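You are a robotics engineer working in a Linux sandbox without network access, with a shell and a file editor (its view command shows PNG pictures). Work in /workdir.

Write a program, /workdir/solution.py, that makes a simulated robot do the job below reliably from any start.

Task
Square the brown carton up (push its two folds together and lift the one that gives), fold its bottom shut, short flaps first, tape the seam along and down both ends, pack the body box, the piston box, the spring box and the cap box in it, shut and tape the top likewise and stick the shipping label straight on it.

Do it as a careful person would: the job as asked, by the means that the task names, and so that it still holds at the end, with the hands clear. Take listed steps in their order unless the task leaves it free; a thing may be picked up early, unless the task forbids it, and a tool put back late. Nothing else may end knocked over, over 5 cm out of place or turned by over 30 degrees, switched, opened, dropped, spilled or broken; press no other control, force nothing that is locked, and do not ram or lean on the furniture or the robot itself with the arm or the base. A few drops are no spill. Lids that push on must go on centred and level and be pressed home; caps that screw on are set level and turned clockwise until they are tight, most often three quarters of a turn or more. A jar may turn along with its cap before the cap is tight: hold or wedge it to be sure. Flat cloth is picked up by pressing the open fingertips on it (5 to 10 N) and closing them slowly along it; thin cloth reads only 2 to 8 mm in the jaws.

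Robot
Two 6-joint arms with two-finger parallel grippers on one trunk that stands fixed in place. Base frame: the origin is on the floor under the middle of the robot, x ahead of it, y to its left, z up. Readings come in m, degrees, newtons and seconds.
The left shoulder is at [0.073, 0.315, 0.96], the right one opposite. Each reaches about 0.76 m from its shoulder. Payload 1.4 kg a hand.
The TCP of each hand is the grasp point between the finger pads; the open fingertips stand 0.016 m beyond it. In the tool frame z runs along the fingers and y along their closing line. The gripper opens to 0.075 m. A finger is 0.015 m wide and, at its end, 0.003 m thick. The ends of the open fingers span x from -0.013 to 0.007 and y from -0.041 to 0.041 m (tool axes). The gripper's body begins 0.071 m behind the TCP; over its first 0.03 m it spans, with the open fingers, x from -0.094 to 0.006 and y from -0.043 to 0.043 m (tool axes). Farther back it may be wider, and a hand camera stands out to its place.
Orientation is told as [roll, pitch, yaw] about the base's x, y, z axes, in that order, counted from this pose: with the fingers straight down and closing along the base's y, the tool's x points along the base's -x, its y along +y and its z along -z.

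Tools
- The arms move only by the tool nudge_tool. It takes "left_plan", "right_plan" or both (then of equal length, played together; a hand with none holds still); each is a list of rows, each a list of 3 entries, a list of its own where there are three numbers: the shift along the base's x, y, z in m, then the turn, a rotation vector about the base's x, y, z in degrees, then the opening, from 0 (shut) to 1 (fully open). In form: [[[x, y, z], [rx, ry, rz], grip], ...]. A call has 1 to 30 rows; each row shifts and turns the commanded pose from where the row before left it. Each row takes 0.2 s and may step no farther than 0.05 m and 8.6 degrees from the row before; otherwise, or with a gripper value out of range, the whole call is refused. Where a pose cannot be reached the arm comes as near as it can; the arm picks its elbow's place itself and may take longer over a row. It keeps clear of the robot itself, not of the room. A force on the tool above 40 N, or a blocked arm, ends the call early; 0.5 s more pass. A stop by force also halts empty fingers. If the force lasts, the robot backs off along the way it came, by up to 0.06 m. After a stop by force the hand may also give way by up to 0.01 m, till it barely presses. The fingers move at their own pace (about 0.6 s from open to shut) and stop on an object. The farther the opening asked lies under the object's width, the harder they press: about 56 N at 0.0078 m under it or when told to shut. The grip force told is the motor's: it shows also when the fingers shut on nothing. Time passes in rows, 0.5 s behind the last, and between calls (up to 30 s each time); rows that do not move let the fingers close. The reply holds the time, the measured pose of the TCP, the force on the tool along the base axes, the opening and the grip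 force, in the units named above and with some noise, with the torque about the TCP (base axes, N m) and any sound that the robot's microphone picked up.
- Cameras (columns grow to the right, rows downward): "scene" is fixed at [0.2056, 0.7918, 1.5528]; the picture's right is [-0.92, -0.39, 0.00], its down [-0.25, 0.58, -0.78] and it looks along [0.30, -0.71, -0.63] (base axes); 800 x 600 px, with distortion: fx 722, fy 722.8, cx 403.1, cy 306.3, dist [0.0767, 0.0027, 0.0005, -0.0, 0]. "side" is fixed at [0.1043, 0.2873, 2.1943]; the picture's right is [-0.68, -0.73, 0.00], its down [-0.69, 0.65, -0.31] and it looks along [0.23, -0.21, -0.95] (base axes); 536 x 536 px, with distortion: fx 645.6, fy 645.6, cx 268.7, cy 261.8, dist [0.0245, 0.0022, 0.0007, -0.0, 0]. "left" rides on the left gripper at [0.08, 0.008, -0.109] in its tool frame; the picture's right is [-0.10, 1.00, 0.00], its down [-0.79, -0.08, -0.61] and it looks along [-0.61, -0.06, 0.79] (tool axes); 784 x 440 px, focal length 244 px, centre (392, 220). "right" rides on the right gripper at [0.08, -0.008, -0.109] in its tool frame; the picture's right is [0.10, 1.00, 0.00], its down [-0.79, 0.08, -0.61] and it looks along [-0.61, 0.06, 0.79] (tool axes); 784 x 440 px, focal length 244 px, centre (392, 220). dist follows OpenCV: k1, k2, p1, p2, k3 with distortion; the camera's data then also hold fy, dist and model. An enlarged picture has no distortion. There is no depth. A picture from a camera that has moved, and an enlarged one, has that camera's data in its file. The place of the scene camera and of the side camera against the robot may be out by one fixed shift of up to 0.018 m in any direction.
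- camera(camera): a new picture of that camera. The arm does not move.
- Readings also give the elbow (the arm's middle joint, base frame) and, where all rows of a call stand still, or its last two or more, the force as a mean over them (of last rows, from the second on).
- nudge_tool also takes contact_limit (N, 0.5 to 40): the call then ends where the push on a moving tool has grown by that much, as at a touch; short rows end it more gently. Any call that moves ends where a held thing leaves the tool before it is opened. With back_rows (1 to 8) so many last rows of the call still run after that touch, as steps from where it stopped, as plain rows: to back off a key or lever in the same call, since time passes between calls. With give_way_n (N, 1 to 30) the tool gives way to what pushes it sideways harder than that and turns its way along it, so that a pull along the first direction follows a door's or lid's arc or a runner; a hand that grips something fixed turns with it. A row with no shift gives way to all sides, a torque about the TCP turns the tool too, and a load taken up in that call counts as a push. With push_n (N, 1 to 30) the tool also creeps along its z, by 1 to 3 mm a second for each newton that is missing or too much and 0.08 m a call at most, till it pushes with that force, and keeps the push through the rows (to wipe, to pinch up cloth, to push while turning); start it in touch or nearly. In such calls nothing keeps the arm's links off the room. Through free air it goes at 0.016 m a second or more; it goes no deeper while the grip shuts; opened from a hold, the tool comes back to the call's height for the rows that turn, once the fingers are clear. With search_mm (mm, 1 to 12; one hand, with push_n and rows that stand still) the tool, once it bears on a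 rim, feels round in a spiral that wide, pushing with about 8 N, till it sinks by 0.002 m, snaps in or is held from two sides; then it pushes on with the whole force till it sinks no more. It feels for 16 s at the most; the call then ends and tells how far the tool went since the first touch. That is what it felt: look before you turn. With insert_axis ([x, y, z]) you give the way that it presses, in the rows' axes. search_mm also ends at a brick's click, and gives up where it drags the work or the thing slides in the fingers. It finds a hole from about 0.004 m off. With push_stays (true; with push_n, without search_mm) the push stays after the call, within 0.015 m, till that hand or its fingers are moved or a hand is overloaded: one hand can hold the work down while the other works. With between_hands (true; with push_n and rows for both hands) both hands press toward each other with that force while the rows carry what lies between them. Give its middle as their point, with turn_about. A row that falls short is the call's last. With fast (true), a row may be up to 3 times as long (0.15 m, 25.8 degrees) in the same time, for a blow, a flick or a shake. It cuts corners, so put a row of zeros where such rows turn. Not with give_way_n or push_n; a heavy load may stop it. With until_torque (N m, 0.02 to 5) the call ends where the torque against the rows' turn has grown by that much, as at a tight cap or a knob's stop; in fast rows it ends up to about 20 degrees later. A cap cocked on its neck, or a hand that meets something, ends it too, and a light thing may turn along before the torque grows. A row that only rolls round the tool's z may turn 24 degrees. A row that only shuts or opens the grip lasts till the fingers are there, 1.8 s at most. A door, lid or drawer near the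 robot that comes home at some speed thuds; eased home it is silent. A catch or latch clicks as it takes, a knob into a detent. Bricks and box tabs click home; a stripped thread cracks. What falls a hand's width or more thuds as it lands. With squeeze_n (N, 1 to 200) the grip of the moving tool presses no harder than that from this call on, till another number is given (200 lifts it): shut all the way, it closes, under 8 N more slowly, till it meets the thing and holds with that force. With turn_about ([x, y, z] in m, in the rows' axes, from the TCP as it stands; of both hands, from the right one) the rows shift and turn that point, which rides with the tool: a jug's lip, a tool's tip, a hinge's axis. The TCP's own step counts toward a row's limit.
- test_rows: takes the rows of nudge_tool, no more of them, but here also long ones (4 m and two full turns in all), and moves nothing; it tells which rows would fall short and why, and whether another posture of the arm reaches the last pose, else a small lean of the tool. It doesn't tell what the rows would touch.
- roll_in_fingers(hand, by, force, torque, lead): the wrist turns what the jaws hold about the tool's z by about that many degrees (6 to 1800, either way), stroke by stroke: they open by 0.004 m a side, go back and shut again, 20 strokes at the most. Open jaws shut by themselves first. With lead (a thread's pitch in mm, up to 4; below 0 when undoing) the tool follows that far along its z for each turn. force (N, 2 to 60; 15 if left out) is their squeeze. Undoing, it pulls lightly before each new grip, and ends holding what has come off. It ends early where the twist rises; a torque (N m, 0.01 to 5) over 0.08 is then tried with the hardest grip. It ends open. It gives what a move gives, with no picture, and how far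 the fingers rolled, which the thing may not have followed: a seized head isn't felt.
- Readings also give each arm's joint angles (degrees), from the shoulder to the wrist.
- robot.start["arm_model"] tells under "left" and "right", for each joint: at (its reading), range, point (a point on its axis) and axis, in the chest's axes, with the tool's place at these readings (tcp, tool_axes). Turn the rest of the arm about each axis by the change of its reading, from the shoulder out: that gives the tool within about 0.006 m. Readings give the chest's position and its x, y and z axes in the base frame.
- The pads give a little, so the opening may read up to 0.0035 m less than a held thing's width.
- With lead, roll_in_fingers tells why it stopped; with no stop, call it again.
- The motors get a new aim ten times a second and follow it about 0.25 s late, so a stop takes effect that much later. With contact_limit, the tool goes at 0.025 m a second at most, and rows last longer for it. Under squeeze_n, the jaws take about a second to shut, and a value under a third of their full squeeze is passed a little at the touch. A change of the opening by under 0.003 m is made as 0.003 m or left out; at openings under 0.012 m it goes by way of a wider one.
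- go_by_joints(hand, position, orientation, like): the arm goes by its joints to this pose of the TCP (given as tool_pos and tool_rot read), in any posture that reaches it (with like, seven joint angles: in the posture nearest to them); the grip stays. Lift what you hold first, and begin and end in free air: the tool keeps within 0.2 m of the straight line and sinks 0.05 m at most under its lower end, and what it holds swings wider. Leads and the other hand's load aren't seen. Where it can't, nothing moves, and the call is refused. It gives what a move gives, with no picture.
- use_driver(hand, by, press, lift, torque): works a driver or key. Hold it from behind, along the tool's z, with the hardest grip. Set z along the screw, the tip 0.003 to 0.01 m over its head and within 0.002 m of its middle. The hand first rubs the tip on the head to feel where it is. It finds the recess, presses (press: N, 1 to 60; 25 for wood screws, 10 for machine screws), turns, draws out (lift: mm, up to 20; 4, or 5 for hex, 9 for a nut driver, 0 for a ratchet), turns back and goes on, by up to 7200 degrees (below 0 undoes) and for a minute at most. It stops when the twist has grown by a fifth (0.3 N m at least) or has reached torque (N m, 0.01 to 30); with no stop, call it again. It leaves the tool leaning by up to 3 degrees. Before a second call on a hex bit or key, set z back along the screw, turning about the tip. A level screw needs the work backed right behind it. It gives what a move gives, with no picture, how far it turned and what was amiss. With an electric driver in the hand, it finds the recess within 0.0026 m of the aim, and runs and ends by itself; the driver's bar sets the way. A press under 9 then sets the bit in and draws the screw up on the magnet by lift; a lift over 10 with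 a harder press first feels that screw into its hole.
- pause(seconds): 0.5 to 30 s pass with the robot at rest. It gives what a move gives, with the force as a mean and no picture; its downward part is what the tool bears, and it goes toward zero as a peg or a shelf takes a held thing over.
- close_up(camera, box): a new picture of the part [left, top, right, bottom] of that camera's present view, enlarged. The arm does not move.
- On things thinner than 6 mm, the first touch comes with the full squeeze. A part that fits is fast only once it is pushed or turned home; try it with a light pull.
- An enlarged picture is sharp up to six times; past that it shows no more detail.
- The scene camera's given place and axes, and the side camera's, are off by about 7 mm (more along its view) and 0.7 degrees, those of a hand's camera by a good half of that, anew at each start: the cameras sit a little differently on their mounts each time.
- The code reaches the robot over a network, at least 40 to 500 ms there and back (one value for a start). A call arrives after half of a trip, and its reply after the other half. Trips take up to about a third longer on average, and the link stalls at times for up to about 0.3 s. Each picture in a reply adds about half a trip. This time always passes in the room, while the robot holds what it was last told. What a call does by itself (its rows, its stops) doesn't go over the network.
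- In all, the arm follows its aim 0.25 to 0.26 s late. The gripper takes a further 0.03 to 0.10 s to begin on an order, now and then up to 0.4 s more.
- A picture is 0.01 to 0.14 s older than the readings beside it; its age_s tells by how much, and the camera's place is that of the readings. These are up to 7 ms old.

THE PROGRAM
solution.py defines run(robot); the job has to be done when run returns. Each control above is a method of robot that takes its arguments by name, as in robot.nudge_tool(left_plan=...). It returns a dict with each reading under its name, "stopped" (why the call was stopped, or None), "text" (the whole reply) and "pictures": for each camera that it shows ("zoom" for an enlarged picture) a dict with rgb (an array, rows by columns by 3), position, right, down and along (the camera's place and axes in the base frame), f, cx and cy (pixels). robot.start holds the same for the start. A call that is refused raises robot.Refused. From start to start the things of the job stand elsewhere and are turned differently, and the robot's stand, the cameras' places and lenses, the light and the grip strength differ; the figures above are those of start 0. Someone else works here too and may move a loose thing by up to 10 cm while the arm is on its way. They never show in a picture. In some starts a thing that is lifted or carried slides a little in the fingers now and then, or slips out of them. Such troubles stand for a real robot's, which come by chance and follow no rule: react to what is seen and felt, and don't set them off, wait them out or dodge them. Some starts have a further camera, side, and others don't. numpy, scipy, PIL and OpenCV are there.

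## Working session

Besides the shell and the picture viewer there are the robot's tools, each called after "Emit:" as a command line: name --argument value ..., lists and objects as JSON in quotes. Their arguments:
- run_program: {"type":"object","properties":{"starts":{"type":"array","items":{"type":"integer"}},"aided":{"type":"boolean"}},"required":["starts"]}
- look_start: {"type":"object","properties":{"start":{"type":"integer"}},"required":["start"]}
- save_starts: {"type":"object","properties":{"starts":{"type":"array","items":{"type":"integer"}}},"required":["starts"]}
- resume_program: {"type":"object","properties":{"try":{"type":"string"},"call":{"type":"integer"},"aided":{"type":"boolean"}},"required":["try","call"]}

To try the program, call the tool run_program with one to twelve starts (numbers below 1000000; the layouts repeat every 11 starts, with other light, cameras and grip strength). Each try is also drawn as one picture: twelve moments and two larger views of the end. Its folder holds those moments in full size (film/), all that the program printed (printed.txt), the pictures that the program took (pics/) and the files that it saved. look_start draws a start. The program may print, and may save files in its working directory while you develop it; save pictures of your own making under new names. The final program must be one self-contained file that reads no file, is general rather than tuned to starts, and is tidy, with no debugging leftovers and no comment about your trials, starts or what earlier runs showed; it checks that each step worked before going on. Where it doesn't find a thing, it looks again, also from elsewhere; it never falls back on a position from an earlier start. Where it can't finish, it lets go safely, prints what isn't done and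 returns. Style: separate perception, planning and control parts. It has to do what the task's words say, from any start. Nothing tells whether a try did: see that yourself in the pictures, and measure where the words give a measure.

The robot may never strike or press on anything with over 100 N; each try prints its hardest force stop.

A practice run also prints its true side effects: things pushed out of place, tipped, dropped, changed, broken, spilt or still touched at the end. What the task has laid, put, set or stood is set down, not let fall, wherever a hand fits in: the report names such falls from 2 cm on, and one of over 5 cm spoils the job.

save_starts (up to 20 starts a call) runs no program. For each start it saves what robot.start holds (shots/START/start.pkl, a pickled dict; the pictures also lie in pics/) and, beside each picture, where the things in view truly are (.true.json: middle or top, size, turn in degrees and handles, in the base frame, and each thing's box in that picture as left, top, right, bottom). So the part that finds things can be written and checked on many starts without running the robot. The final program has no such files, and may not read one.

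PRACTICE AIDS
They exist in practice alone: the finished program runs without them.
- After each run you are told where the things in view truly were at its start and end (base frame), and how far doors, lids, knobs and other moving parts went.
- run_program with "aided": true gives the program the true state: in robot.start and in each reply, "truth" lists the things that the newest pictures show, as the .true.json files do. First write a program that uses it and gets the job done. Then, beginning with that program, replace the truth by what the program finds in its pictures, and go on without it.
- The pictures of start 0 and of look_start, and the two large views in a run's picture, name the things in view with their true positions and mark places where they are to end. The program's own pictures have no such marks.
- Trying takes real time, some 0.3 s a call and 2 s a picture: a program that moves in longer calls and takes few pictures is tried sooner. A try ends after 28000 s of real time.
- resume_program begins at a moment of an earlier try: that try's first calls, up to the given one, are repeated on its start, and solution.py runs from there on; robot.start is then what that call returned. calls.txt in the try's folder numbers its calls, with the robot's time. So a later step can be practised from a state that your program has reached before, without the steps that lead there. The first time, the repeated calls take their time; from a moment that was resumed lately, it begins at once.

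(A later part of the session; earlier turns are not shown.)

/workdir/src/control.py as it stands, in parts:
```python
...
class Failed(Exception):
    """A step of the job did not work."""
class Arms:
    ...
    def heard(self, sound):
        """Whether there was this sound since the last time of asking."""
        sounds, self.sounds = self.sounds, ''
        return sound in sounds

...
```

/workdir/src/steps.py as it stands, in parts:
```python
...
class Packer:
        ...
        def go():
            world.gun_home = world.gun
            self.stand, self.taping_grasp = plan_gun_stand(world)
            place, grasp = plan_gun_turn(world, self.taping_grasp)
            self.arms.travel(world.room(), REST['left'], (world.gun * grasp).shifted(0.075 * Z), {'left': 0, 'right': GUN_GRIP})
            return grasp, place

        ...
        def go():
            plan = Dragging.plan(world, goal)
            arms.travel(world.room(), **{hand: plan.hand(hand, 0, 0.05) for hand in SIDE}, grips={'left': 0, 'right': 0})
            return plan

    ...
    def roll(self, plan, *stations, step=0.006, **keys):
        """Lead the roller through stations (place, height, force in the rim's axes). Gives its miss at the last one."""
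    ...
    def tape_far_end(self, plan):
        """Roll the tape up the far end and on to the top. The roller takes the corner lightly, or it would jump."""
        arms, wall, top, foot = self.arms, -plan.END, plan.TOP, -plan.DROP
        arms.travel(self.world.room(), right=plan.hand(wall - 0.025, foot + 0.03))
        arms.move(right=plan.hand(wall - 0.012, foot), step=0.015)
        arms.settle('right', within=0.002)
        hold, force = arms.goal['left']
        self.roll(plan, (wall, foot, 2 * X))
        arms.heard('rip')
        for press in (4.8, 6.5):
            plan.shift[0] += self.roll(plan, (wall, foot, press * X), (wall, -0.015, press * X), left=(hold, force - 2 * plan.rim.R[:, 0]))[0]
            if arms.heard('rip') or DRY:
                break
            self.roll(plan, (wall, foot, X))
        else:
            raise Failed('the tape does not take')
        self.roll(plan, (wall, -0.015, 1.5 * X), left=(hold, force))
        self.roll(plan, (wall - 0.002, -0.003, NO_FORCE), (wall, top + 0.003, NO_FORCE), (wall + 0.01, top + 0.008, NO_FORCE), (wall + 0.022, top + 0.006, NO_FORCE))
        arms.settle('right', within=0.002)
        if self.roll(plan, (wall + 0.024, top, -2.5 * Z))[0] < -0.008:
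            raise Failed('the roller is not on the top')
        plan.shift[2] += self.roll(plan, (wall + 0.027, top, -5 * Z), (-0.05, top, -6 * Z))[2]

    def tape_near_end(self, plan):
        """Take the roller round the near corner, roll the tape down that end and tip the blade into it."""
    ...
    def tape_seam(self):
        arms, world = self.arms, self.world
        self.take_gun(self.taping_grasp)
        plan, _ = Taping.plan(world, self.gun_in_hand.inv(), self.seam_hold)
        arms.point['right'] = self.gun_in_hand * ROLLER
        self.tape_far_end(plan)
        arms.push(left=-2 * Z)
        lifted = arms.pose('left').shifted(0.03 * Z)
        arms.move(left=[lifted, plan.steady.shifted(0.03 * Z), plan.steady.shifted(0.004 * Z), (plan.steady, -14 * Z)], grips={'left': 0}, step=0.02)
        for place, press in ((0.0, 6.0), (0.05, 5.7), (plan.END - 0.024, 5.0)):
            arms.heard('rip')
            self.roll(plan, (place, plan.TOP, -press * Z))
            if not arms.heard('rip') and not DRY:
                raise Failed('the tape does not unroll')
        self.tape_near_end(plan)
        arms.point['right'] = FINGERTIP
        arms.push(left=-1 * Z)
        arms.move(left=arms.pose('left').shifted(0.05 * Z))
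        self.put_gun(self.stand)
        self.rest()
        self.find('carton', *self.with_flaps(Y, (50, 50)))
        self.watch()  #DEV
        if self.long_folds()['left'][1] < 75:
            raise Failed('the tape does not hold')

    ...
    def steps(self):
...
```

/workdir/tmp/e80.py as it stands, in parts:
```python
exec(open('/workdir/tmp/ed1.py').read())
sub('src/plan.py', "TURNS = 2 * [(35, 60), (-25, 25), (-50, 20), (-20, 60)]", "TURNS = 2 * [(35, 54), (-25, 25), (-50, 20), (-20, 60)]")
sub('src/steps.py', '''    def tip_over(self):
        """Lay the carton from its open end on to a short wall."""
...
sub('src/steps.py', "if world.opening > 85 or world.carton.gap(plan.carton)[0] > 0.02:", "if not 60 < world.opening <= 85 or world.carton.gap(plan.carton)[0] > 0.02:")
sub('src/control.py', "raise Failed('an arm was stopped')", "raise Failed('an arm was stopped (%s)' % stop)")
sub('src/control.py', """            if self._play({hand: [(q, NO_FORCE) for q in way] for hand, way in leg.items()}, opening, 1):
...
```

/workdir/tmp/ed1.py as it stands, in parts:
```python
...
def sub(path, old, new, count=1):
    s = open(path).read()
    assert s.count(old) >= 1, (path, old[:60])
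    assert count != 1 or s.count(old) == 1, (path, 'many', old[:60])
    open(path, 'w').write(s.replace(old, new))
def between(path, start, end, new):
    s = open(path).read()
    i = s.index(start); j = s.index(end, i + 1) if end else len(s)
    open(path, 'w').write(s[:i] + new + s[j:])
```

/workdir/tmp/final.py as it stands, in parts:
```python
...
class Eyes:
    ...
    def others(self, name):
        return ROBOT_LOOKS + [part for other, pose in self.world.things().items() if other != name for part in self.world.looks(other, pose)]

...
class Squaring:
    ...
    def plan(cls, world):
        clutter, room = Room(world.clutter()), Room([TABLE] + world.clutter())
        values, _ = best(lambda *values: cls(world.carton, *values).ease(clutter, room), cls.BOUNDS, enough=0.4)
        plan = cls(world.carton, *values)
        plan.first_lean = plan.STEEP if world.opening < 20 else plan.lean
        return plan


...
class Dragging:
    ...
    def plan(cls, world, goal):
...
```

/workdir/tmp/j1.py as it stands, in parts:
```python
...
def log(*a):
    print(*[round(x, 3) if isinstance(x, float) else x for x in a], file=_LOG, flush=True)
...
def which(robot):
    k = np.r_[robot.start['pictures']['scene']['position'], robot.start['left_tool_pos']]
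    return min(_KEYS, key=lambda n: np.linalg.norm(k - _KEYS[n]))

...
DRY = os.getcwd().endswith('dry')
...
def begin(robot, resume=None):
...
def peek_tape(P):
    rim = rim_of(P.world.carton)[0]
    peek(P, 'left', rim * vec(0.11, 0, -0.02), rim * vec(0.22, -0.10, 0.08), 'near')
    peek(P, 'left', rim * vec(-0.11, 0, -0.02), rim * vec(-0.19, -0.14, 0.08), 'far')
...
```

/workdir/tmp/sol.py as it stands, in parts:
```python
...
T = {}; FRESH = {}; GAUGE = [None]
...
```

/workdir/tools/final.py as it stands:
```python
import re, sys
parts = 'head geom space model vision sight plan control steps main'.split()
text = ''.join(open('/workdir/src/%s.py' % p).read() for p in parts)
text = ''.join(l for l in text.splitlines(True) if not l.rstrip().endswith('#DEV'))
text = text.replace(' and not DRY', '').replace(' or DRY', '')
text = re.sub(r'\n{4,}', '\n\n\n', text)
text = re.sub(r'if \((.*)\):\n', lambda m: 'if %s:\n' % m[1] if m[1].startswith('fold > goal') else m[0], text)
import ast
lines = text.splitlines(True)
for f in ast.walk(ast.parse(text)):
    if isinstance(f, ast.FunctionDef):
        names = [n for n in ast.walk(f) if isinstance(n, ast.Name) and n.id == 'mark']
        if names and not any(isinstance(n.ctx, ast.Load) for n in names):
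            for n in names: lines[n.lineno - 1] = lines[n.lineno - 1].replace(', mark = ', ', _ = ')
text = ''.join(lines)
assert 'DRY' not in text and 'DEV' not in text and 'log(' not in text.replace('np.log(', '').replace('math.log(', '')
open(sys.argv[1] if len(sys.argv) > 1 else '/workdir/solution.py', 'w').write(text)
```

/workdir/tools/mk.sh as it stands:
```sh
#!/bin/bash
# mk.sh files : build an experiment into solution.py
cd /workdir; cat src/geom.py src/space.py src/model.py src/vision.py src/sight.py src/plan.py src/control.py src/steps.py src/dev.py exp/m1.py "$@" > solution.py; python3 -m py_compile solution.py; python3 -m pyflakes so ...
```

```bash
cd /workdir && cat > tmp/e81.py <<'EOF'
exec(open('/workdir/tmp/ed1.py').read())
sub('src/control.py', '''        """Whether there was this sound since the last time of asking."""
        sounds, self.sounds = self.sounds, ''
        return sound in sounds''', '''        """How often there was this sound since the last time of asking."""
        sounds, self.sounds = self.sounds, ''
        return sounds.count(sound)''')
sub('src/steps.py', '''        plan.shift[2] += self.roll(plan, (wall + 0.027, top, -5 * Z), (-0.05, top, -6 * Z))[2]
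''', '''        plan.shift[2] += self.roll(plan, (wall + 0.027, top, -5 * Z), (-0.05, top, -7 * Z))[2]

    def unrolls(self, plan, stations, harder=1.0):
        """Press the roller on the seam at the first station and lead it through the others. Tells whether the tape is heard to unroll."""
        way = [(place, plan.TOP, -harder * press * Z) for place, press in stations]
        if harder > 1:
            self.roll(plan, way[0])
        self.arms.heard('rip')
        self.roll(plan, *way[1:])
        return self.arms.heard('rip') > 1 or DRY

    def tape_top(self, plan):
        """Roll the tape along the seam; go back over a stretch where it has not taken."""
        stations = [(-0.05, 7.0), (0.0, 8.0), (0.05, 7.0), (plan.END - 0.024, 5.5)]
        for k in range(1, len(stations)):
            if not self.unrolls(plan, stations[k - 1:k + 1]):
                again = stations[max(0, k - 2):k + 1]
                self.roll(plan, *[(place, plan.TOP, -Z) for place, _ in again[::-1]])
                if not self.unrolls(plan, again, 1.25):
                    raise Failed('the tape does not unroll')
''')
between('src/steps.py', "        for place, press in ((0.0, 6.0), (0.05, 5.7)", "        self.tape_near_end(plan)", "        self.tape_top(plan)\n")
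EOF
python3 tmp/e81.py; grep -n "DRY" tools/final.py; cat exp/j1.py exp/j5.py; grep -n "def which" -A8 src/*.py
cat > exp/t3.py <<'EOF'
def run(robot):
    P, arms, world, cp = begin(robot)
    seen_start = robot.start
    weak = {'n': 0}
    real = P.unrolls
    def unrolls(plan, stations, harder=1.0):
        n = which(robot) % 11
        k = {2: 0.0, 3: 0.05, 4: plan.END - 0.024}.get(n)
        if k is not None and harder == 1.0 and stations[-1][0] == k and not weak['n']:
            weak['n'] = 1
            log('WEAK', stations)
            (a, p), (b, q) = stations
            arms.heard('rip')
            P.roll(plan, (a + 0.008, plan.TOP, -p * Z), (a + 0.012, plan.TOP, -Z), (b, plan.TOP, -Z))
            return arms.heard('rip') > 1
        ok = real(plan, stations, harder)
        log('UNROLL', stations[-1], harder, ok)
        return ok
    P.unrolls = unrolls
    go(P, 0, 'bottom')
    try:
        peek_tape(P)
    except Exception as e:
        log('peek', e)
EOF
```

```text
5:text = text.replace(' and not DRY', '').replace(' or DRY', '')
16:assert 'DRY' not in text and 'DEV' not in text and 'log(' not in text.replace('np.log(', '').replace('math.log(', '')
spy = lambda arms: None
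_look_label = Packer.look_label
Packer.look_label = lambda P, name: _look_label(P, name) if name == 'g' else None
def run(robot):
    job(robot)
spy = lambda arms: None
Packer.look_label = Packer.watch = lambda *a: None
def run(robot):
    job(robot)
src/keys.py:3:def which(robot):
src/keys.py-4-    k = np.r_[robot.start['pictures']['scene']['position'], robot.start['left_tool_pos']]
src/keys.py-5-    return min(_KEYS, key=lambda n: np.linalg.norm(k - _KEYS[n]))
src/keys.py-6-
src/keys.py-7-_LAYOUT = {0: {'brown carton': {'centre': [0.534, 0.087, 0.742], 'yaw': -106.0, 'tilt': 0}, 'body box': {'centre': [0.487, 0.387, 0.762], 'yaw': -88.0, 'tilt': 0}, 'piston box': {'centre': [0.487, 0.299, 0.762], 'yaw': -93.0, 'tilt': 0}, 'spring box': {'centre': [0.609, 0.387, 0.762], 'yaw': -91.0, 'tilt': 0}, 'cap box': {'centre': [0.609, 0.299, 0.762], 'yaw': -87.0, 'tilt': 0}, 'shipping label': {'centre': [0.502, -0.382, 0.815], 'yaw': -115.0, 'tilt': 0}, 'grey goods tray': {'centre': [0.548, 0.343, 0.745], 'yaw': -90.0, 'tilt': 0}}, 1: {'brown carton': {'centre': [0.421, 0.009, 0.742], 'yaw': -69.0, 'tilt': 0}, 'body box': {'centre': [0.393, 0.293, 0.762], 'yaw': -88.0, 'tilt': 0}, 'piston box': {'centre': [0.393, 0.205, 0.762], 'yaw': -93.0, 'tilt': 0}, 'spring box': {'centre': [0.515, 0.292, 0.762], 'yaw': -91.0, 'tilt': 0}, 'cap box': {'centre': [0.515, 0.204, 0.762], 'yaw': -87.0, 'tilt': 0}, 'shipping label': {'centre': [0.381, -0.491, 0.815], 'yaw': -101.0, 'tilt': 0}, 'grey goods tray': {'centre': [0.454, 0.248, 0.745], 'yaw': -90.0, 'tilt': 0}, 'red tape gun': {'centre': [0.481, -0.298, 0.769], 'yaw': -2.0, 'tilt': 0}}, 2: {'brown carton': {'centre': [0.398, 0.115, 0.742], 'yaw': -84.0, 'tilt': 0}, 'body box': {'centre': [0.33, 0.384, 0.762], 'yaw': -89.0, 'tilt': 0}, 'piston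 box': {'centre': [0.328, 0.296, 0.762], 'yaw': -94.0, 'tilt': 0}, 'spring box': {'centre': [0.452, 0.381, 0.762], 'yaw': -92.0, 'tilt': 0}, 'cap box': {'centre': [0.45, 0.293, 0.762], 'yaw': -88.0, 'tilt': 0}, 'shipping label': {'centre': [0.331, -0.387, 0.815], 'yaw': -80.0, 'tilt': 0}, 'grey goods tray': {'centre': [0.39, 0.339, 0.745], 'yaw': -91.0, 'tilt': 0}, 'red tape gun': {'centre': [0.423, -0.217, 0.769], 'yaw': 1.0, 'tilt': 0}}, 3: {'brown carton': {'centre': [0.42, 0.167, 0.742], 'yaw': -78.0, 'tilt': 0}, 'body box': {'centre': [0.387, 0.437, 0.762], 'yaw': -88.0, 'tilt': 0}, 'piston box': {'centre': [0.387, 0.349, 0.762], 'yaw': -93.0, 'tilt': 0}, 'spring box': {'centre': [0.509, 0.437, 0.762], 'yaw': -91.0, 'tilt': 0}, 'cap box': {'centre': [0.509, 0.349, 0.762], 'yaw': -87.0, 'tilt': 0}, 'shipping label': {'centre': [0.422, -0.337, 0.815], 'yaw': -97.0, 'tilt': 0}, 'grey goods tray': {'centre': [0.448, 0.393, 0.745], 'yaw': -90.0, 'tilt': 0}, 'red tape gun': {'centre': [0.461, -0.164, 0.769], 'yaw': -3.0, 'tilt': 0}}, 4: {'brown carton': {'centre': [0.458, 0.032, 0.742], 'yaw': 19.0, 'tilt': 0}, 'body box': {'centre': [0.388, 0.326, 0.762], 'yaw': -83.0, 'tilt': 0}, 'piston box': {'centre': [0.396, 0.239, 0.762], 'yaw': -88.0, 'tilt': 0}, 'spring box': {'centre': [0.51, 0.336, 0.762], 'yaw': -86.0, 'tilt': 0}, 'cap box': {'centre': [0.517, 0.249, 0.762], 'yaw': -82.0, 'tilt': 0}, 'shipping label': {'centre': [0.424, -0.428, 0.815], 'yaw': -103.0, 'tilt': 0}, 'grey goods tray': {'centre': [0.453, 0.288, 0.745], 'yaw': -85.0, 'tilt': 0}, 'red tape gun': {'centre': [0.472, -0.261, 0.769], 'yaw': 6.0, 'tilt': 0}}, 5: {'brown carton': {'centre': [0.545, 0.173, 0.742], 'yaw': -88.0, 'tilt': 0}, 'body box': {'centre': [0.437, 0.437, 0.762], 'yaw': -88.0, 'tilt':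 0}, 'piston box': {'centre': [0.437, 0.349, 0.762], 'yaw': -93.0, 'tilt': 0}, 'spring box': {'centre': [0.559, 0.437, 0.762], 'yaw': -91.0, 'tilt': 0}, 'cap box': {'centre': [0.559, 0.349, 0.762], 'yaw': -87.0, 'tilt': 0}, 'shipping label': {'centre': [0.433, -0.351, 0.815], 'yaw': -106.0, 'tilt': 0}, 'red tape gun': {'centre': [0.538, -0.175, 0.769], 'yaw': -2.0, 'tilt': 0}, 'grey goods tray': {'centre': [0.498, 0.393, 0.745], 'yaw': -90.0, 'tilt': 0}}, 6: {'brown carton': {'centre': [0.403, 0.165, 0.742], 'yaw': -90.0, 'tilt': 0}, 'body box': {'centre': [0.337, 0.437, 0.762], 'yaw': -88.0, 'tilt': 0}, 'piston box': {'centre': [0.337, 0.349, 0.762], 'yaw': -93.0, 'tilt': 0}, 'spring box': {'centre': [0.459, 0.437, 0.762], 'yaw': -91.0, 'tilt': 0}, 'cap box': {'centre': [0.459, 0.349, 0.762], 'yaw': -87.0, 'tilt': 0}, 'shipping label': {'centre': [0.377, -0.33, 0.815], 'yaw': -90.0, 'tilt': 0}, 'grey goods tray': {'centre': [0.398, 0.393, 0.745], 'yaw': -90.0, 'tilt': 0}, 'red tape gun': {'centre': [0.443, -0.185, 0.769], 'yaw': 0.0, 'tilt': 0}}, 7: {'brown carton': {'centre': [0.422, 0.057, 0.742], 'yaw': -72.0, 'tilt': 0}, 'body box': {'centre': [0.387, 0.341, 0.762], 'yaw': -89.0, 'tilt': 0}, 'piston box': {'centre': [0.385, 0.253, 0.762], 'yaw': -94.0, 'tilt': 0}, 'spring box': {'centre': [0.509, 0.339, 0.762], 'yaw': -92.0, 'tilt': 0}, 'cap box': {'centre': [0.507, 0.251, 0.762], 'yaw': -88.0, 'tilt': 0}, 'shipping label': {'centre': [0.429, -0.471, 0.815], 'yaw': -83.0, 'tilt': 0}, 'grey goods tray': {'centre': [0.447, 0.296, 0.745], 'yaw': -91.0, 'tilt': 0}}, 8: {'brown carton': {'centre': [0.455, 0.102, 0.742], 'yaw': -72.0, 'tilt': 0}, 'body box': {'centre': [0.437, 0.387, 0.762], 'yaw': -88.0, 'tilt': 0}, 'piston box': {'centre': [0.437, 0.299, 0.762], 'yaw':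 -93.0, 'tilt': 0}, 'spring box': {'centre': [0.559, 0.387, 0.762], 'yaw': -91.0, 'tilt': 0}, 'cap box': {'centre': [0.559, 0.299, 0.762], 'yaw': -87.0, 'tilt': 0}, 'shipping label': {'centre': [0.435, -0.424, 0.815], 'yaw': -98.0, 'tilt': 0}, 'red tape gun': {'centre': [0.522, -0.212, 0.769], 'yaw': 10.0, 'tilt': 0}, 'grey goods tray': {'centre': [0.498, 0.343, 0.745], 'yaw': -90.0, 'tilt': 0}}, 9: {'brown carton': {'centre': [0.478, 0.003, 0.742], 'yaw': -99.0, 'tilt': 0}, 'body box': {'centre': [0.437, 0.287, 0.762], 'yaw': -88.0, 'tilt': 0}, 'piston box': {'centre': [0.437, 0.199, 0.762], 'yaw': -93.0, 'tilt': 0}, 'spring box': {'centre': [0.559, 0.287, 0.762], 'yaw': -91.0, 'tilt': 0}, 'cap box': {'centre': [0.559, 0.199, 0.762], 'yaw': -87.0, 'tilt': 0}, 'shipping label': {'centre': [0.425, -0.48, 0.815], 'yaw': -107.0, 'tilt': 0}}, 10: {'brown carton': {'centre': [0.505, 0.207, 0.742], 'yaw': -66.0, 'tilt': 0}, 'body box': {'centre': [0.44, 0.49, 0.762], 'yaw': -88.0, 'tilt': 0}, 'piston box': {'centre': [0.439, 0.402, 0.762], 'yaw': -93.0, 'tilt': 0}, 'spring box': {'centre': [0.562, 0.489, 0.762], 'yaw': -91.0, 'tilt': 0}, 'cap box': {'centre': [0.561, 0.401, 0.762], 'yaw': -87.0, 'tilt': 0}, 'shipping label': {'centre': [0.437, -0.316, 0.815], 'yaw': -106.0, 'tilt': 0}, 'red tape gun': {'centre': [0.576, -0.1, 0.769], 'yaw': 0.0, 'tilt': 0}}}
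src/keys.py-8-def layout(d, n):
src/keys.py-9-    for k, v in _LAYOUT[n % 11].items():
src/keys.py-10-        d.T.setdefault(k, v)
```

```bash
cd /workdir && python3 - <<'EOF'
s = open('exp/t3.py').read()
s = s.replace("    seen_start = robot.start\n", "    go(P, 0, 'survey')\n    c = np.array(T['brown carton']['centre'][:2])\n    n = next((k for k, p in {2: (0.398, 0.115), 3: (0.42, 0.167), 4: (0.458, 0.032)}.items() if np.linalg.norm(c - p) < 0.005), None)\n")
s = s.replace("        n = which(robot) % 11\n", "").replace("go(P, 0, 'bottom')", "go(P, 'gun', 'bottom')")
s = "spy = lambda arms: None\n" + s
open('exp/t3.py', 'w').write(s)
EOF
tools/mk.sh exp/t3.py && python3 -m py_compile solution.py
```

```text
(no output)
```

Emit:
run_program --starts '[86,65,53,85,79,80,81]' --aided true

```text
start 86: the program ran to its end; ended at 206 s after 113 calls; force stops 0; side effects: none; picture: runs/081_start86/film.png
truly, at the start (base frame, m): brown carton middle [0.478, 0.003, 0.742], turned -99.0 degrees; body box middle [0.437, 0.287, 0.762], turned -88.0 degrees; brown carton inside top [0.436, 0.01, 0.818], turned -99.0 degrees; piston box middle [0.437, 0.199, 0.762], turned -93.0 degrees; spring box middle [0.559, 0.287, 0.762], turned -91.0 degrees; cap box middle [0.559, 0.199, 0.762], turned -87.0 degrees; shipping label middle [0.425, -0.48, 0.815], turned -107.0 degrees; label feeder middle [0.45, -0.487, 0.777], turned -107.0 degrees; brown carton right bottom flap middle [0.369, -0.162, 0.744], turned to -0.0 degrees (shut 90.0, open 0.0); brown carton right wall middle [0.45, -0.175, 0.744], turned to 2.0 degrees (shut 90.0, open 0.0); brown carton back bottom flap middle [0.37, -0.132, 0.751], turned to 0.0 degrees (shut 90.0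, open 0.0); red tape gun middle [0.572, -0.309, 0.769], turned -2.0 degrees; brown carton back wall middle [0.455, -0.145, 0.751], turned to 178.0 degrees (shut 90.0, open 0.0); brown carton back top flap middle [0.54, -0.158, 0.751], turned to 0.0 degrees (shut 90.0, open 0.0)
truly, at the end (base frame, m): brown carton middle [0.478, 0.003, 0.742], turned -99.0 degrees; body box middle [0.437, 0.287, 0.762], turned -88.0 degrees; brown carton inside top [0.436, 0.01, 0.818], turned -99.0 degrees; piston box middle [0.437, 0.199, 0.762], turned -93.0 degrees; spring box middle [0.559, 0.287, 0.762], turned -91.0 degrees; cap box middle [0.559, 0.199, 0.762], turned -87.0 degrees; shipping label middle [0.425, -0.48, 0.815], turned -107.0 degrees; red tape gun middle [0.395, -0.335, 0.769], turned 176.0 degrees; brown carton back wall middle [0.455, -0.145, 0.751], turned to 178.0 degrees (shut 90.0, open 0.0); brown carton back bottom flap middle [0.37, -0.132, 0.751], turned to 0.0 degrees (shut 90.0, open 0.0); brown carton right wall middle [0.45, -0.175, 0.744], turned to 2.0 degrees (shut 90.0, open 0.0); label feeder middle [0.45, -0.487, 0.777], turned -107.0 degrees; brown carton right bottom flap middle [0.369, -0.162, 0.744], turned to 0.0 degrees (shut 90.0, open 0.0); brown carton back top flap middle [0.54, -0.158, 0.751], turned to 0.4 degrees (shut 90.0, open 0.0); brown carton front bottom flap middle [0.392, 0.016, 0.742], turned to 0.0 degrees (shut 90.0, open 0.0); brown carton left wall middle [0.482, 0.033, 0.748], turned to 2.0 degrees (shut 90.0, open 0.0)
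truly, parts that move: brown carton right bottom flap turns from 90 (shut) to 0 (open) degrees: -0 at the start, -0 to -0 on the way, 0 at the end; brown carton right wall turns from 90 (shut) to 0 (open) degrees: 2 at the start, 2 to 2 on the way, 2 at the end; brown carton back bottom flap turns from 90 (shut) to 0 (open) degrees: 0 at the start, 0 to 0 on the way, 0 at the end; brown carton back wall turns from 90 (shut) to 0 (open) degrees: 178 at the start, 178 to 178 on the way, 178 at the end; brown carton back top flap turns from 90 (shut) to 0 (open) degrees: 0 at the start, 0 to 0.4 on the way, 0.4 at the end; brown carton left bottom flap turns from 90 (shut) to 0 (open) degrees: 0 at the start, 0 to 0 on the way, 0 at the end; brown carton right top flap turns from 90 (shut) to 0 (open) degrees: -0 at the start, -0 to -0 on the way, -0 at the end; brown carton front bottom flap turns from 90 (shut) to 0 (open) degrees: 0 at the start, 0 to 0 on the way, 0 at the end

start 65: the program ran to its end; ended at 253 s after 111 calls; force stops 0; side effects: none; picture: runs/081_start65/film.png
truly, at the start (base frame, m): brown carton middle [0.505, 0.207, 0.742], turned -66.0 degrees; body box middle [0.44, 0.49, 0.762], turned -88.0 degrees; brown carton inside top [0.466, 0.19, 0.818], turned -66.0 degrees; piston box middle [0.439, 0.402, 0.762], turned -93.0 degrees; spring box middle [0.562, 0.489, 0.762], turned -91.0 degrees; cap box middle [0.561, 0.401, 0.762], turned -87.0 degrees; shipping label middle [0.437, -0.316, 0.815], turned -106.0 degrees; grey goods tray middle [0.5, 0.445, 0.745], turned -90.0 degrees; brown carton back bottom flap middle [0.486, 0.035, 0.751], turned to 0.0 degrees (shut 90.0, open 0.0); brown carton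 front bottom flap middle [0.426, 0.172, 0.742], turned to 0.0 degrees (shut 90.0, open 0.0); brown carton left bottom flap middle [0.417, 0.201, 0.748], turned to 0.0 degrees (shut 90.0, open 0.0); brown carton right bottom flap middle [0.501, 0.009, 0.744], turned to -0.0 degrees (shut 90.0, open 0.0); brown carton left wall middle [0.493, 0.234, 0.748], turned to 2.0 degrees (shut 90.0, open 0.0); brown carton left top flap middle [0.568, 0.267, 0.748], turned to 0.0 degrees (shut 90.0, open 0.0); brown carton back wall middle [0.565, 0.069, 0.751], turned to 178.0 degrees (shut 90.0, open 0.0); brown carton front top flap middle [0.584, 0.241, 0.742], turned to 0.0 degrees (shut 90.0, open 0.0)
truly, at the end (base frame, m): brown carton middle [0.505, 0.207, 0.742], turned -66.0 degrees; body box middle [0.44, 0.49, 0.762], turned -88.0 degrees; brown carton inside top [0.466, 0.19, 0.818], turned -66.0 degrees; piston box middle [0.439, 0.402, 0.762], turned -93.0 degrees; spring box middle [0.562, 0.489, 0.762], turned -91.0 degrees; cap box middle [0.561, 0.401, 0.762], turned -87.0 degrees; shipping label middle [0.437, -0.316, 0.815], turned -106.0 degrees; red tape gun middle [0.406, -0.145, 0.769], turned -179.0 degrees; brown carton back wall middle [0.565, 0.069, 0.751], turned to 178.0 degrees (shut 90.0, open 0.0); brown carton back bottom flap middle [0.486, 0.035, 0.751], turned to 0.4 degrees (shut 90.0, open 0.0); brown carton right bottom flap middle [0.501, 0.009, 0.744], turned to -0.0 degrees (shut 90.0, open 0.0); brown carton back top flap middle [0.644, 0.104, 0.751], turned to 0.0 degrees (shut 90.0, open 0.0); label feeder middle [0.462, -0.323, 0.777], turned -106.0 degrees; brown carton front bottom flap middle [0.426, 0.172, 0.742], turned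 to 0.1 degrees (shut 90.0, open 0.0); brown carton left wall middle [0.493, 0.234, 0.748], turned to 2.0 degrees (shut 90.0, open 0.0); brown carton left bottom flap middle [0.417, 0.201, 0.748], turned to -0.0 degrees (shut 90.0, open 0.0)
truly, parts that move: brown carton back bottom flap turns from 90 (shut) to 0 (open) degrees: 0 at the start, 0 to 0.5 on the way, 0.4 at the end; brown carton front bottom flap turns from 90 (shut) to 0 (open) degrees: 0 at the start, 0 to 0.1 on the way, 0.1 at the end; brown carton left bottom flap turns from 90 (shut) to 0 (open) degrees: 0 at the start, 0 to 0 on the way, -0 at the end; brown carton right bottom flap turns from 90 (shut) to 0 (open) degrees: -0 at the start, -0.1 to -0 on the way, -0 at the end; brown carton left wall turns from 90 (shut) to 0 (open) degrees: 2 at the start, 2 to 2 on the way, 2 at the end; brown carton left top flap turns from 90 (shut) to 0 (open) degrees: 0 at the start, 0 to 0 on the way, -0 at the end; brown carton back wall turns from 90 (shut) to 0 (open) degrees: 178 at the start, 178 to 178 on the way, 178 at the end; brown carton front top flap turns from 90 (shut) to 0 (open) degrees: 0 at the start, 0 to 0 on the way, -0 at the end

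start 53: the program ran to its end; ended at 233 s after 112 calls; force stops 0; side effects: none; picture: runs/081_start53/film.png
truly, at the start (base frame, m): brown carton middle [0.478, 0.003, 0.742], turned -99.0 degrees; body box middle [0.437, 0.287, 0.762], turned -88.0 degrees; brown carton inside top [0.436, 0.01, 0.818], turned -99.0 degrees; piston box middle [0.437, 0.199, 0.762], turned -93.0 degrees; spring box middle [0.559, 0.287, 0.762], turned -91.0 degrees; cap box middle [0.559, 0.199, 0.762], turned -87.0 degrees; shipping label middle [0.425, -0.48, 0.815], turned -107.0 degrees; brown carton back bottom flap middle [0.37, -0.132, 0.751], turned to 0.0 degrees (shut 90.0, open 0.0); brown carton back wall middle [0.455, -0.145, 0.751], turned to 178.0 degrees (shut 90.0, open 0.0); brown carton front bottom flap middle [0.392, 0.016, 0.742], turned to 0.0 degrees (shut 90.0, open 0.0); brown carton left bottom flap middle [0.401, 0.045, 0.748], turned to 0.0 degrees (shut 90.0, open 0.0); brown carton left wall middle [0.482, 0.033, 0.748], turned to 2.0 degrees (shut 90.0, open 0.0); brown carton back top flap middle [0.54, -0.158, 0.751], turned to 0.0 degrees (shut 90.0, open 0.0); brown carton front top flap middle [0.563, -0.01, 0.742], turned to 0.0 degrees (shut 90.0, open 0.0); brown carton left top flap middle [0.564, 0.02, 0.748], turned to 0.0 degrees (shut 90.0, open 0.0); red tape gun middle [0.572, -0.309, 0.769], turned -2.0 degrees
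truly, at the end (base frame, m): brown carton middle [0.478, 0.003, 0.742], turned -99.0 degrees; body box middle [0.437, 0.287, 0.762], turned -88.0 degrees; brown carton inside top [0.436, 0.01, 0.818], turned -99.0 degrees; piston box middle [0.437, 0.199, 0.762], turned -93.0 degrees; spring box middle [0.559, 0.287, 0.762], turned -91.0 degrees; cap box middle [0.559, 0.199, 0.762], turned -87.0 degrees; shipping label middle [0.425, -0.48, 0.815], turned -107.0 degrees; red tape gun middle [0.404, -0.335, 0.769], turned 175.0 degrees; brown carton back wall middle [0.455, -0.145, 0.751], turned to 178.0 degrees (shut 90.0, open 0.0); brown carton back bottom flap middle [0.369, -0.132, 0.751], turned to 0.0 degrees (shut 90.0, open 0.0); brown carton right wall middle [0.45, -0.175, 0.744], turned to 2.0 degrees (shut 90.0, open 0.0); brown carton right bottom flap middle [0.369, -0.162, 0.744], turned to 0.0 degrees (shut 90.0, open 0.0); label feeder middle [0.45, -0.487, 0.777], turned -107.0 degrees; brown carton right top flap middle [0.532, -0.187, 0.744], turned to 0.0 degrees (shut 90.0, open 0.0); brown carton back top flap middle [0.54, -0.158, 0.751], turned to 0.0 degrees (shut 90.0, open 0.0); brown carton front bottom flap middle [0.392, 0.017, 0.742], turned to 0.0 degrees (shut 90.0, open 0.0)
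truly, parts that move: brown carton back bottom flap turns from 90 (shut) to 0 (open) degrees: 0 at the start, 0 to 0 on the way, 0 at the end; brown carton back wall turns from 90 (shut) to 0 (open) degrees: 178 at the start, 178 to 178 on the way, 178 at the end; brown carton front bottom flap turns from 90 (shut) to 0 (open) degrees: 0 at the start, 0 to 0 on the way, 0 at the end; brown carton left bottom flap turns from 90 (shut) to 0 (open) degrees: 0 at the start, 0 to 0 on the way, 0 at the end; brown carton left wall turns from 90 (shut) to 0 (open) degrees: 2 at the start, 2 to 2 on the way, 2 at the end; brown carton back top flap turns from 90 (shut) to 0 (open) degrees: 0 at the start, 0 to 0 on the way, 0 at the end; brown carton front top flap turns from 90 (shut) to 0 (open) degrees: 0 at the start, 0 to 0 on the way, 0 at the end; brown carton left top flap turns from 90 (shut) to 0 (open) degrees: 0 at the start, 0 to 0 on the way, 0 at the end

start 85: the program ran to its end; ended at 201 s after 109 calls; force stops 0; side effects: none; picture: runs/081_start85/film.png
truly, at the start (base frame, m): brown carton middle [0.455, 0.102, 0.742], turned -72.0 degrees; body box middle [0.437, 0.387, 0.762], turned -88.0 degrees; brown carton inside top [0.415, 0.089, 0.818], turned -72.0 degrees; piston box middle [0.437, 0.299, 0.762], turned -93.0 degrees; spring box middle [0.559, 0.387, 0.762], turned -91.0 degrees; cap box middle [0.559, 0.299, 0.762], turned -87.0 degrees; shipping label middle [0.435, -0.424, 0.815], turned -98.0 degrees; brown carton back bottom flap middle [0.418, -0.067, 0.751], turned to 0.0 degrees (shut 90.0, open 0.0); brown carton front bottom flap middle [0.373, 0.076, 0.742], turned to 0.0 degrees (shut 90.0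, open 0.0); brown carton left bottom flap middle [0.368, 0.106, 0.748], turned to 0.0 degrees (shut 90.0, open 0.0); brown carton back wall middle [0.501, -0.041, 0.751], turned to 178.0 degrees (shut 90.0, open 0.0); brown carton left wall middle [0.446, 0.13, 0.748], turned to 2.0 degrees (shut 90.0, open 0.0); red tape gun middle [0.522, -0.212, 0.769], turned 10.0 degrees; brown carton back top flap middle [0.583, -0.015, 0.751], turned to 0.0 degrees (shut 90.0, open 0.0); brown carton front top flap middle [0.538, 0.128, 0.742], turned to 0.0 degrees (shut 90.0, open 0.0); brown carton left top flap middle [0.525, 0.155, 0.748], turned to 0.0 degrees (shut 90.0, open 0.0)
truly, at the end (base frame, m): brown carton middle [0.455, 0.102, 0.742], turned -72.0 degrees; body box middle [0.437, 0.387, 0.762], turned -88.0 degrees; brown carton inside top [0.415, 0.089, 0.818], turned -72.0 degrees; piston box middle [0.437, 0.299, 0.762], turned -93.0 degrees; spring box middle [0.559, 0.387, 0.762], turned -91.0 degrees; cap box middle [0.559, 0.299, 0.762], turned -87.0 degrees; shipping label middle [0.435, -0.424, 0.815], turned -98.0 degrees; red tape gun middle [0.411, -0.259, 0.769], turned -179.0 degrees; brown carton back wall middle [0.501, -0.041, 0.751], turned to 178.0 degrees (shut 90.0, open 0.0); brown carton back bottom flap middle [0.418, -0.067, 0.751], turned to 0.3 degrees (shut 90.0, open 0.0); brown carton right wall middle [0.51, -0.07, 0.744], turned to 2.0 degrees (shut 90.0, open 0.0); brown carton right bottom flap middle [0.431, -0.095, 0.744], turned to 0.1 degrees (shut 90.0, open 0.0); brown carton back top flap middle [0.583, -0.015, 0.751], turned to 0.0 degrees (shut 90.0, open 0.0); label feeder middle [0.46, -0.428, 0.777], turned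 -98.0 degrees; brown carton front bottom flap middle [0.373, 0.076, 0.742], turned to 0.1 degrees (shut 90.0, open 0.0); brown carton left wall middle [0.446, 0.13, 0.748], turned to 2.0 degrees (shut 90.0, open 0.0)
truly, parts that move: brown carton back bottom flap turns from 90 (shut) to 0 (open) degrees: 0 at the start, 0 to 0.4 on the way, 0.3 at the end; brown carton front bottom flap turns from 90 (shut) to 0 (open) degrees: 0 at the start, 0 to 0.1 on the way, 0.1 at the end; brown carton left bottom flap turns from 90 (shut) to 0 (open) degrees: 0 at the start, 0 to 0 on the way, -0 at the end; brown carton back wall turns from 90 (shut) to 0 (open) degrees: 178 at the start, 178 to 178 on the way, 178 at the end; brown carton left wall turns from 90 (shut) to 0 (open) degrees: 2 at the start, 2 to 2 on the way, 2 at the end; brown carton back top flap turns from 90 (shut) to 0 (open) degrees: 0 at the start, 0 to 0 on the way, 0 at the end; brown carton front top flap turns from 90 (shut) to 0 (open) degrees: 0 at the start, 0 to 0 on the way, -0 at the end; brown carton left top flap turns from 90 (shut) to 0 (open) degrees: 0 at the start, 0 to 0 on the way, -0 at the end

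start 79: the program ran to its end; ended at 248 s after 111 calls; force stops 0; side effects: none; picture: runs/081_start79/film.png
truly, at the start (base frame, m): brown carton middle [0.398, 0.115, 0.742], turned -84.0 degrees; body box middle [0.329, 0.384, 0.762], turned -89.0 degrees; brown carton inside top [0.356, 0.111, 0.818], turned -84.0 degrees; piston box middle [0.328, 0.296, 0.762], turned -94.0 degrees; spring box middle [0.451, 0.382, 0.762], turned -92.0 degrees; cap box middle [0.45, 0.294, 0.762], turned -88.0 degrees; shipping label middle [0.331, -0.387, 0.815], turned -80.0 degrees; brown carton back bottom flap middle [0.328, -0.043, 0.751], turned to 0.0 degrees (shut 90.0, open 0.0); brown carton right bottom flap middle [0.335, -0.072, 0.744], turned to -0.0 degrees (shut 90.0, open 0.0); grey goods tray middle [0.39, 0.339, 0.745], turned -91.0 degrees; brown carton back wall middle [0.414, -0.034, 0.751], turned to 178.0 degrees (shut 90.0, open 0.0); brown carton front bottom flap middle [0.312, 0.106, 0.742], turned to 0.0 degrees (shut 90.0, open 0.0); brown carton right wall middle [0.417, -0.064, 0.744], turned to 2.0 degrees (shut 90.0, open 0.0); brown carton left bottom flap middle [0.313, 0.137, 0.748], turned to 0.0 degrees (shut 90.0, open 0.0); brown carton left wall middle [0.395, 0.145, 0.748], turned to 2.0 degrees (shut 90.0, open 0.0); brown carton back top flap middle [0.499, -0.024, 0.751], turned to 0.0 degrees (shut 90.0, open 0.0)
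truly, at the end (base frame, m): brown carton middle [0.398, 0.115, 0.742], turned -84.0 degrees; body box middle [0.329, 0.384, 0.762], turned -89.0 degrees; brown carton inside top [0.356, 0.111, 0.818], turned -84.0 degrees; piston box middle [0.328, 0.296, 0.762], turned -94.0 degrees; spring box middle [0.451, 0.382, 0.762], turned -92.0 degrees; cap box middle [0.45, 0.294, 0.762], turned -88.0 degrees; shipping label middle [0.331, -0.387, 0.815], turned -80.0 degrees; red tape gun middle [0.317, -0.251, 0.769], turned -179.0 degrees; brown carton back wall middle [0.414, -0.034, 0.751], turned to 178.0 degrees (shut 90.0, open 0.0); brown carton back bottom flap middle [0.328, -0.043, 0.751], turned to 0.0 degrees (shut 90.0, open 0.0); brown carton right wall middle [0.417, -0.064, 0.744], turned to 2.0 degrees (shut 90.0, open 0.0); label feeder middle [0.357, -0.382, 0.777], turned -80.0 degrees; brown carton right bottom flap middle [0.335, -0.072, 0.744], turned to 0.0 degrees (shut 90.0, open 0.0); brown carton back top flap middle [0.499, -0.024, 0.751], turned to 0.0 degrees (shut 90.0, open 0.0); brown carton right top flap middle [0.499, -0.055, 0.744], turned to 0.0 degrees (shut 90.0, open 0.0); brown carton front bottom flap middle [0.312, 0.106, 0.742], turned to -0.0 degrees (shut 90.0, open 0.0)
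truly, parts that move: brown carton back bottom flap turns from 90 (shut) to 0 (open) degrees: 0 at the start, 0 to 0 on the way, 0 at the end; brown carton right bottom flap turns from 90 (shut) to 0 (open) degrees: -0 at the start, -0 to -0 on the way, 0 at the end; brown carton back wall turns from 90 (shut) to 0 (open) degrees: 178 at the start, 178 to 178 on the way, 178 at the end; brown carton front bottom flap turns from 90 (shut) to 0 (open) degrees: 0 at the start, 0 to 0 on the way, -0 at the end; brown carton right wall turns from 90 (shut) to 0 (open) degrees: 2 at the start, 2 to 2 on the way, 2 at the end; brown carton left bottom flap turns from 90 (shut) to 0 (open) degrees: 0 at the start, 0 to 0 on the way, 0 at the end; brown carton left wall turns from 90 (shut) to 0 (open) degrees: 2 at the start, 2 to 2 on the way, 2 at the end; brown carton back top flap turns from 90 (shut) to 0 (open) degrees: 0 at the start, 0 to 0 on the way, 0 at the end

start 80: the program ran to its end; ended at 201 s after 107 calls; force stops 0; side effects: none; picture: runs/081_start80/film.png
truly, at the start (base frame, m): brown carton middle [0.42, 0.167, 0.742], turned -78.0 degrees; body box middle [0.387, 0.437, 0.762], turned -88.0 degrees; brown carton inside top [0.379, 0.158, 0.818], turned -78.0 degrees; piston box middle [0.387, 0.349, 0.762], turned -93.0 degrees; spring box middle [0.509, 0.437, 0.762], turned -91.0 degrees; cap box middle [0.509, 0.349, 0.762], turned -87.0 degrees; shipping label middle [0.422, -0.337, 0.815], turned -97.0 degrees; brown carton back bottom flap middle [0.367, 0.002, 0.751], turned to 0.0 degrees (shut 90.0, open 0.0); brown carton front bottom flap middle [0.336, 0.149, 0.742], turned to 0.0 degrees (shut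 90.0, open 0.0); brown carton left bottom flap middle [0.333, 0.179, 0.748], turned to 0.0 degrees (shut 90.0, open 0.0); brown carton back wall middle [0.451, 0.02, 0.751], turned to 178.0 degrees (shut 90.0, open 0.0); grey goods tray middle [0.448, 0.393, 0.745], turned -90.0 degrees; brown carton left wall middle [0.414, 0.196, 0.748], turned to 2.0 degrees (shut 90.0, open 0.0); brown carton back top flap middle [0.536, 0.038, 0.751], turned to 0.0 degrees (shut 90.0, open 0.0); brown carton left top flap middle [0.494, 0.213, 0.748], turned to 0.0 degrees (shut 90.0, open 0.0); red tape gun middle [0.461, -0.164, 0.769], turned -3.0 degrees
truly, at the end (base frame, m): brown carton middle [0.42, 0.167, 0.742], turned -78.0 degrees; body box middle [0.387, 0.437, 0.762], turned -88.0 degrees; brown carton inside top [0.379, 0.158, 0.818], turned -78.0 degrees; piston box middle [0.387, 0.349, 0.762], turned -93.0 degrees; spring box middle [0.509, 0.437, 0.762], turned -91.0 degrees; cap box middle [0.509, 0.349, 0.762], turned -87.0 degrees; shipping label middle [0.422, -0.337, 0.815], turned -97.0 degrees; red tape gun middle [0.354, -0.21, 0.769], turned -180.0 degrees; brown carton back wall middle [0.451, 0.02, 0.751], turned to 178.0 degrees (shut 90.0, open 0.0); brown carton back bottom flap middle [0.367, 0.002, 0.751], turned to 0.3 degrees (shut 90.0, open 0.0); brown carton right wall middle [0.458, -0.01, 0.744], turned to 2.0 degrees (shut 90.0, open 0.0); label feeder middle [0.448, -0.34, 0.777], turned -97.0 degrees; brown carton right bottom flap middle [0.377, -0.027, 0.744], turned to 0.1 degrees (shut 90.0, open 0.0); brown carton back top flap middle [0.536, 0.038, 0.751], turned to 0.0 degrees (shut 90.0, open 0.0); brown carton front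 bottom flap middle [0.336, 0.149, 0.742], turned to 0.0 degrees (shut 90.0, open 0.0); brown carton left wall middle [0.414, 0.196, 0.748], turned to 2.0 degrees (shut 90.0, open 0.0)
truly, parts that move: brown carton back bottom flap turns from 90 (shut) to 0 (open) degrees: 0 at the start, 0 to 0.3 on the way, 0.3 at the end; brown carton front bottom flap turns from 90 (shut) to 0 (open) degrees: 0 at the start, 0 to 0 on the way, 0 at the end; brown carton left bottom flap turns from 90 (shut) to 0 (open) degrees: 0 at the start, 0 to 0 on the way, -0 at the end; brown carton back wall turns from 90 (shut) to 0 (open) degrees: 178 at the start, 178 to 178 on the way, 178 at the end; brown carton left wall turns from 90 (shut) to 0 (open) degrees: 2 at the start, 2 to 2 on the way, 2 at the end; brown carton back top flap turns from 90 (shut) to 0 (open) degrees: 0 at the start, 0 to 0 on the way, 0 at the end; brown carton left top flap turns from 90 (shut) to 0 (open) degrees: 0 at the start, 0 to 0 on the way, 0 at the end; brown carton front top flap turns from 90 (shut) to 0 (open) degrees: 0 at the start, 0 to 0 on the way, -0 at the end

start 81: the program ran to its end; ended at 225 s after 110 calls; force stops 0; side effects: none; picture: runs/081_start81/film.png
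truly, at the start (base frame, m): brown carton middle [0.458, 0.032, 0.742], turned 19.0 degrees; body box middle [0.388, 0.326, 0.762], turned -83.0 degrees; brown carton inside top [0.471, -0.009, 0.819], turned 19.0 degrees; piston box middle [0.396, 0.238, 0.762], turned -88.0 degrees; spring box middle [0.51, 0.336, 0.762], turned -86.0 degrees; cap box middle [0.517, 0.249, 0.762], turned -82.0 degrees; shipping label middle [0.423, -0.428, 0.815], turned -103.0 degrees; brown carton left bottom flap middle [0.456, -0.056, 0.748], turned to 0.0 degrees (shut 90.0, open 0.0); brown carton left wall middle [0.429, 0.022, 0.749], turned to 2.0 degrees (shut 90.0, open 0.0); brown carton front bottom flap middle [0.486, -0.05, 0.742], turned to 0.3 degrees (shut 90.0, open 0.0); brown carton left top flap middle [0.402, 0.1, 0.749], turned to 0.0 degrees (shut 90.0, open 0.0); red tape gun middle [0.472, -0.261, 0.769], turned 6.0 degrees; brown carton front top flap middle [0.43, 0.113, 0.743], turned to 0.0 degrees (shut 90.0, open 0.0); brown carton back bottom flap middle [0.627, -0.001, 0.751], turned to 0.0 degrees (shut 90.0, open 0.0); brown carton back wall middle [0.599, 0.08, 0.751], turned to 178.0 degrees (shut 90.0, open 0.0); brown carton back top flap middle [0.571, 0.162, 0.752], turned to -0.4 degrees (shut 90.0, open 0.0)
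truly, at the end (base frame, m): brown carton middle [0.458, 0.032, 0.742], turned 19.0 degrees; body box middle [0.388, 0.326, 0.762], turned -83.0 degrees; brown carton inside top [0.471, -0.008, 0.818], turned 19.0 degrees; piston box middle [0.396, 0.238, 0.762], turned -88.0 degrees; spring box middle [0.51, 0.336, 0.762], turned -86.0 degrees; cap box middle [0.517, 0.249, 0.762], turned -82.0 degrees; shipping label middle [0.423, -0.428, 0.815], turned -103.0 degrees; brown carton back bottom flap middle [0.627, -0.001, 0.751], turned to -0.0 degrees (shut 90.0, open 0.0); brown carton front bottom flap middle [0.486, -0.05, 0.742], turned to 0.3 degrees (shut 90.0, open 0.0); red tape gun middle [0.359, -0.308, 0.769], turned -180.0 degrees; brown carton back wall middle [0.599, 0.08, 0.751], turned to 178.0 degrees (shut 90.0, open 0.0); brown carton left bottom flap middle [0.456, -0.056, 0.748], turned to 0.0 degrees (shut 90.0, open 0.0); brown carton right bottom flap middle [0.655, 0.012, 0.745], turned to 0.4 degrees (shut 90.0, open 0.0); brown carton left wall middle [0.429, 0.022, 0.748], turned to 2.0 degrees (shut 90.0, open 0.0); label feeder middle [0.449, -0.433, 0.777], turned -103.0 degrees; brown carton back top flap middle [0.571, 0.162, 0.752], turned to -1.5 degrees (shut 90.0, open 0.0)
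truly, parts that move: brown carton left bottom flap turns from 90 (shut) to 0 (open) degrees: 0 at the start, -0.1 to 0 on the way, 0 at the end; brown carton left wall turns from 90 (shut) to 0 (open) degrees: 2 at the start, 2 to 2 on the way, 2 at the end; brown carton front bottom flap turns from 90 (shut) to 0 (open) degrees: 0.3 at the start, 0.3 to 0.4 on the way, 0.3 at the end; brown carton left top flap turns from 90 (shut) to 0 (open) degrees: 0 at the start, 0 to 0 on the way, 0 at the end; brown carton front top flap turns from 90 (shut) to 0 (open) degrees: 0 at the start, 0 to 0 on the way, 0 at the end; brown carton back bottom flap turns from 90 (shut) to 0 (open) degrees: 0 at the start, 0 to 0 on the way, -0 at the end; brown carton back wall turns from 90 (shut) to 0 (open) degrees: 178 at the start, 178 to 178 on the way, 178 at the end; brown carton back top flap turns from 90 (shut) to 0 (open) degrees: -0.4 at the start, -1.5 to -0.4 on the way, -1.5 at the end
```

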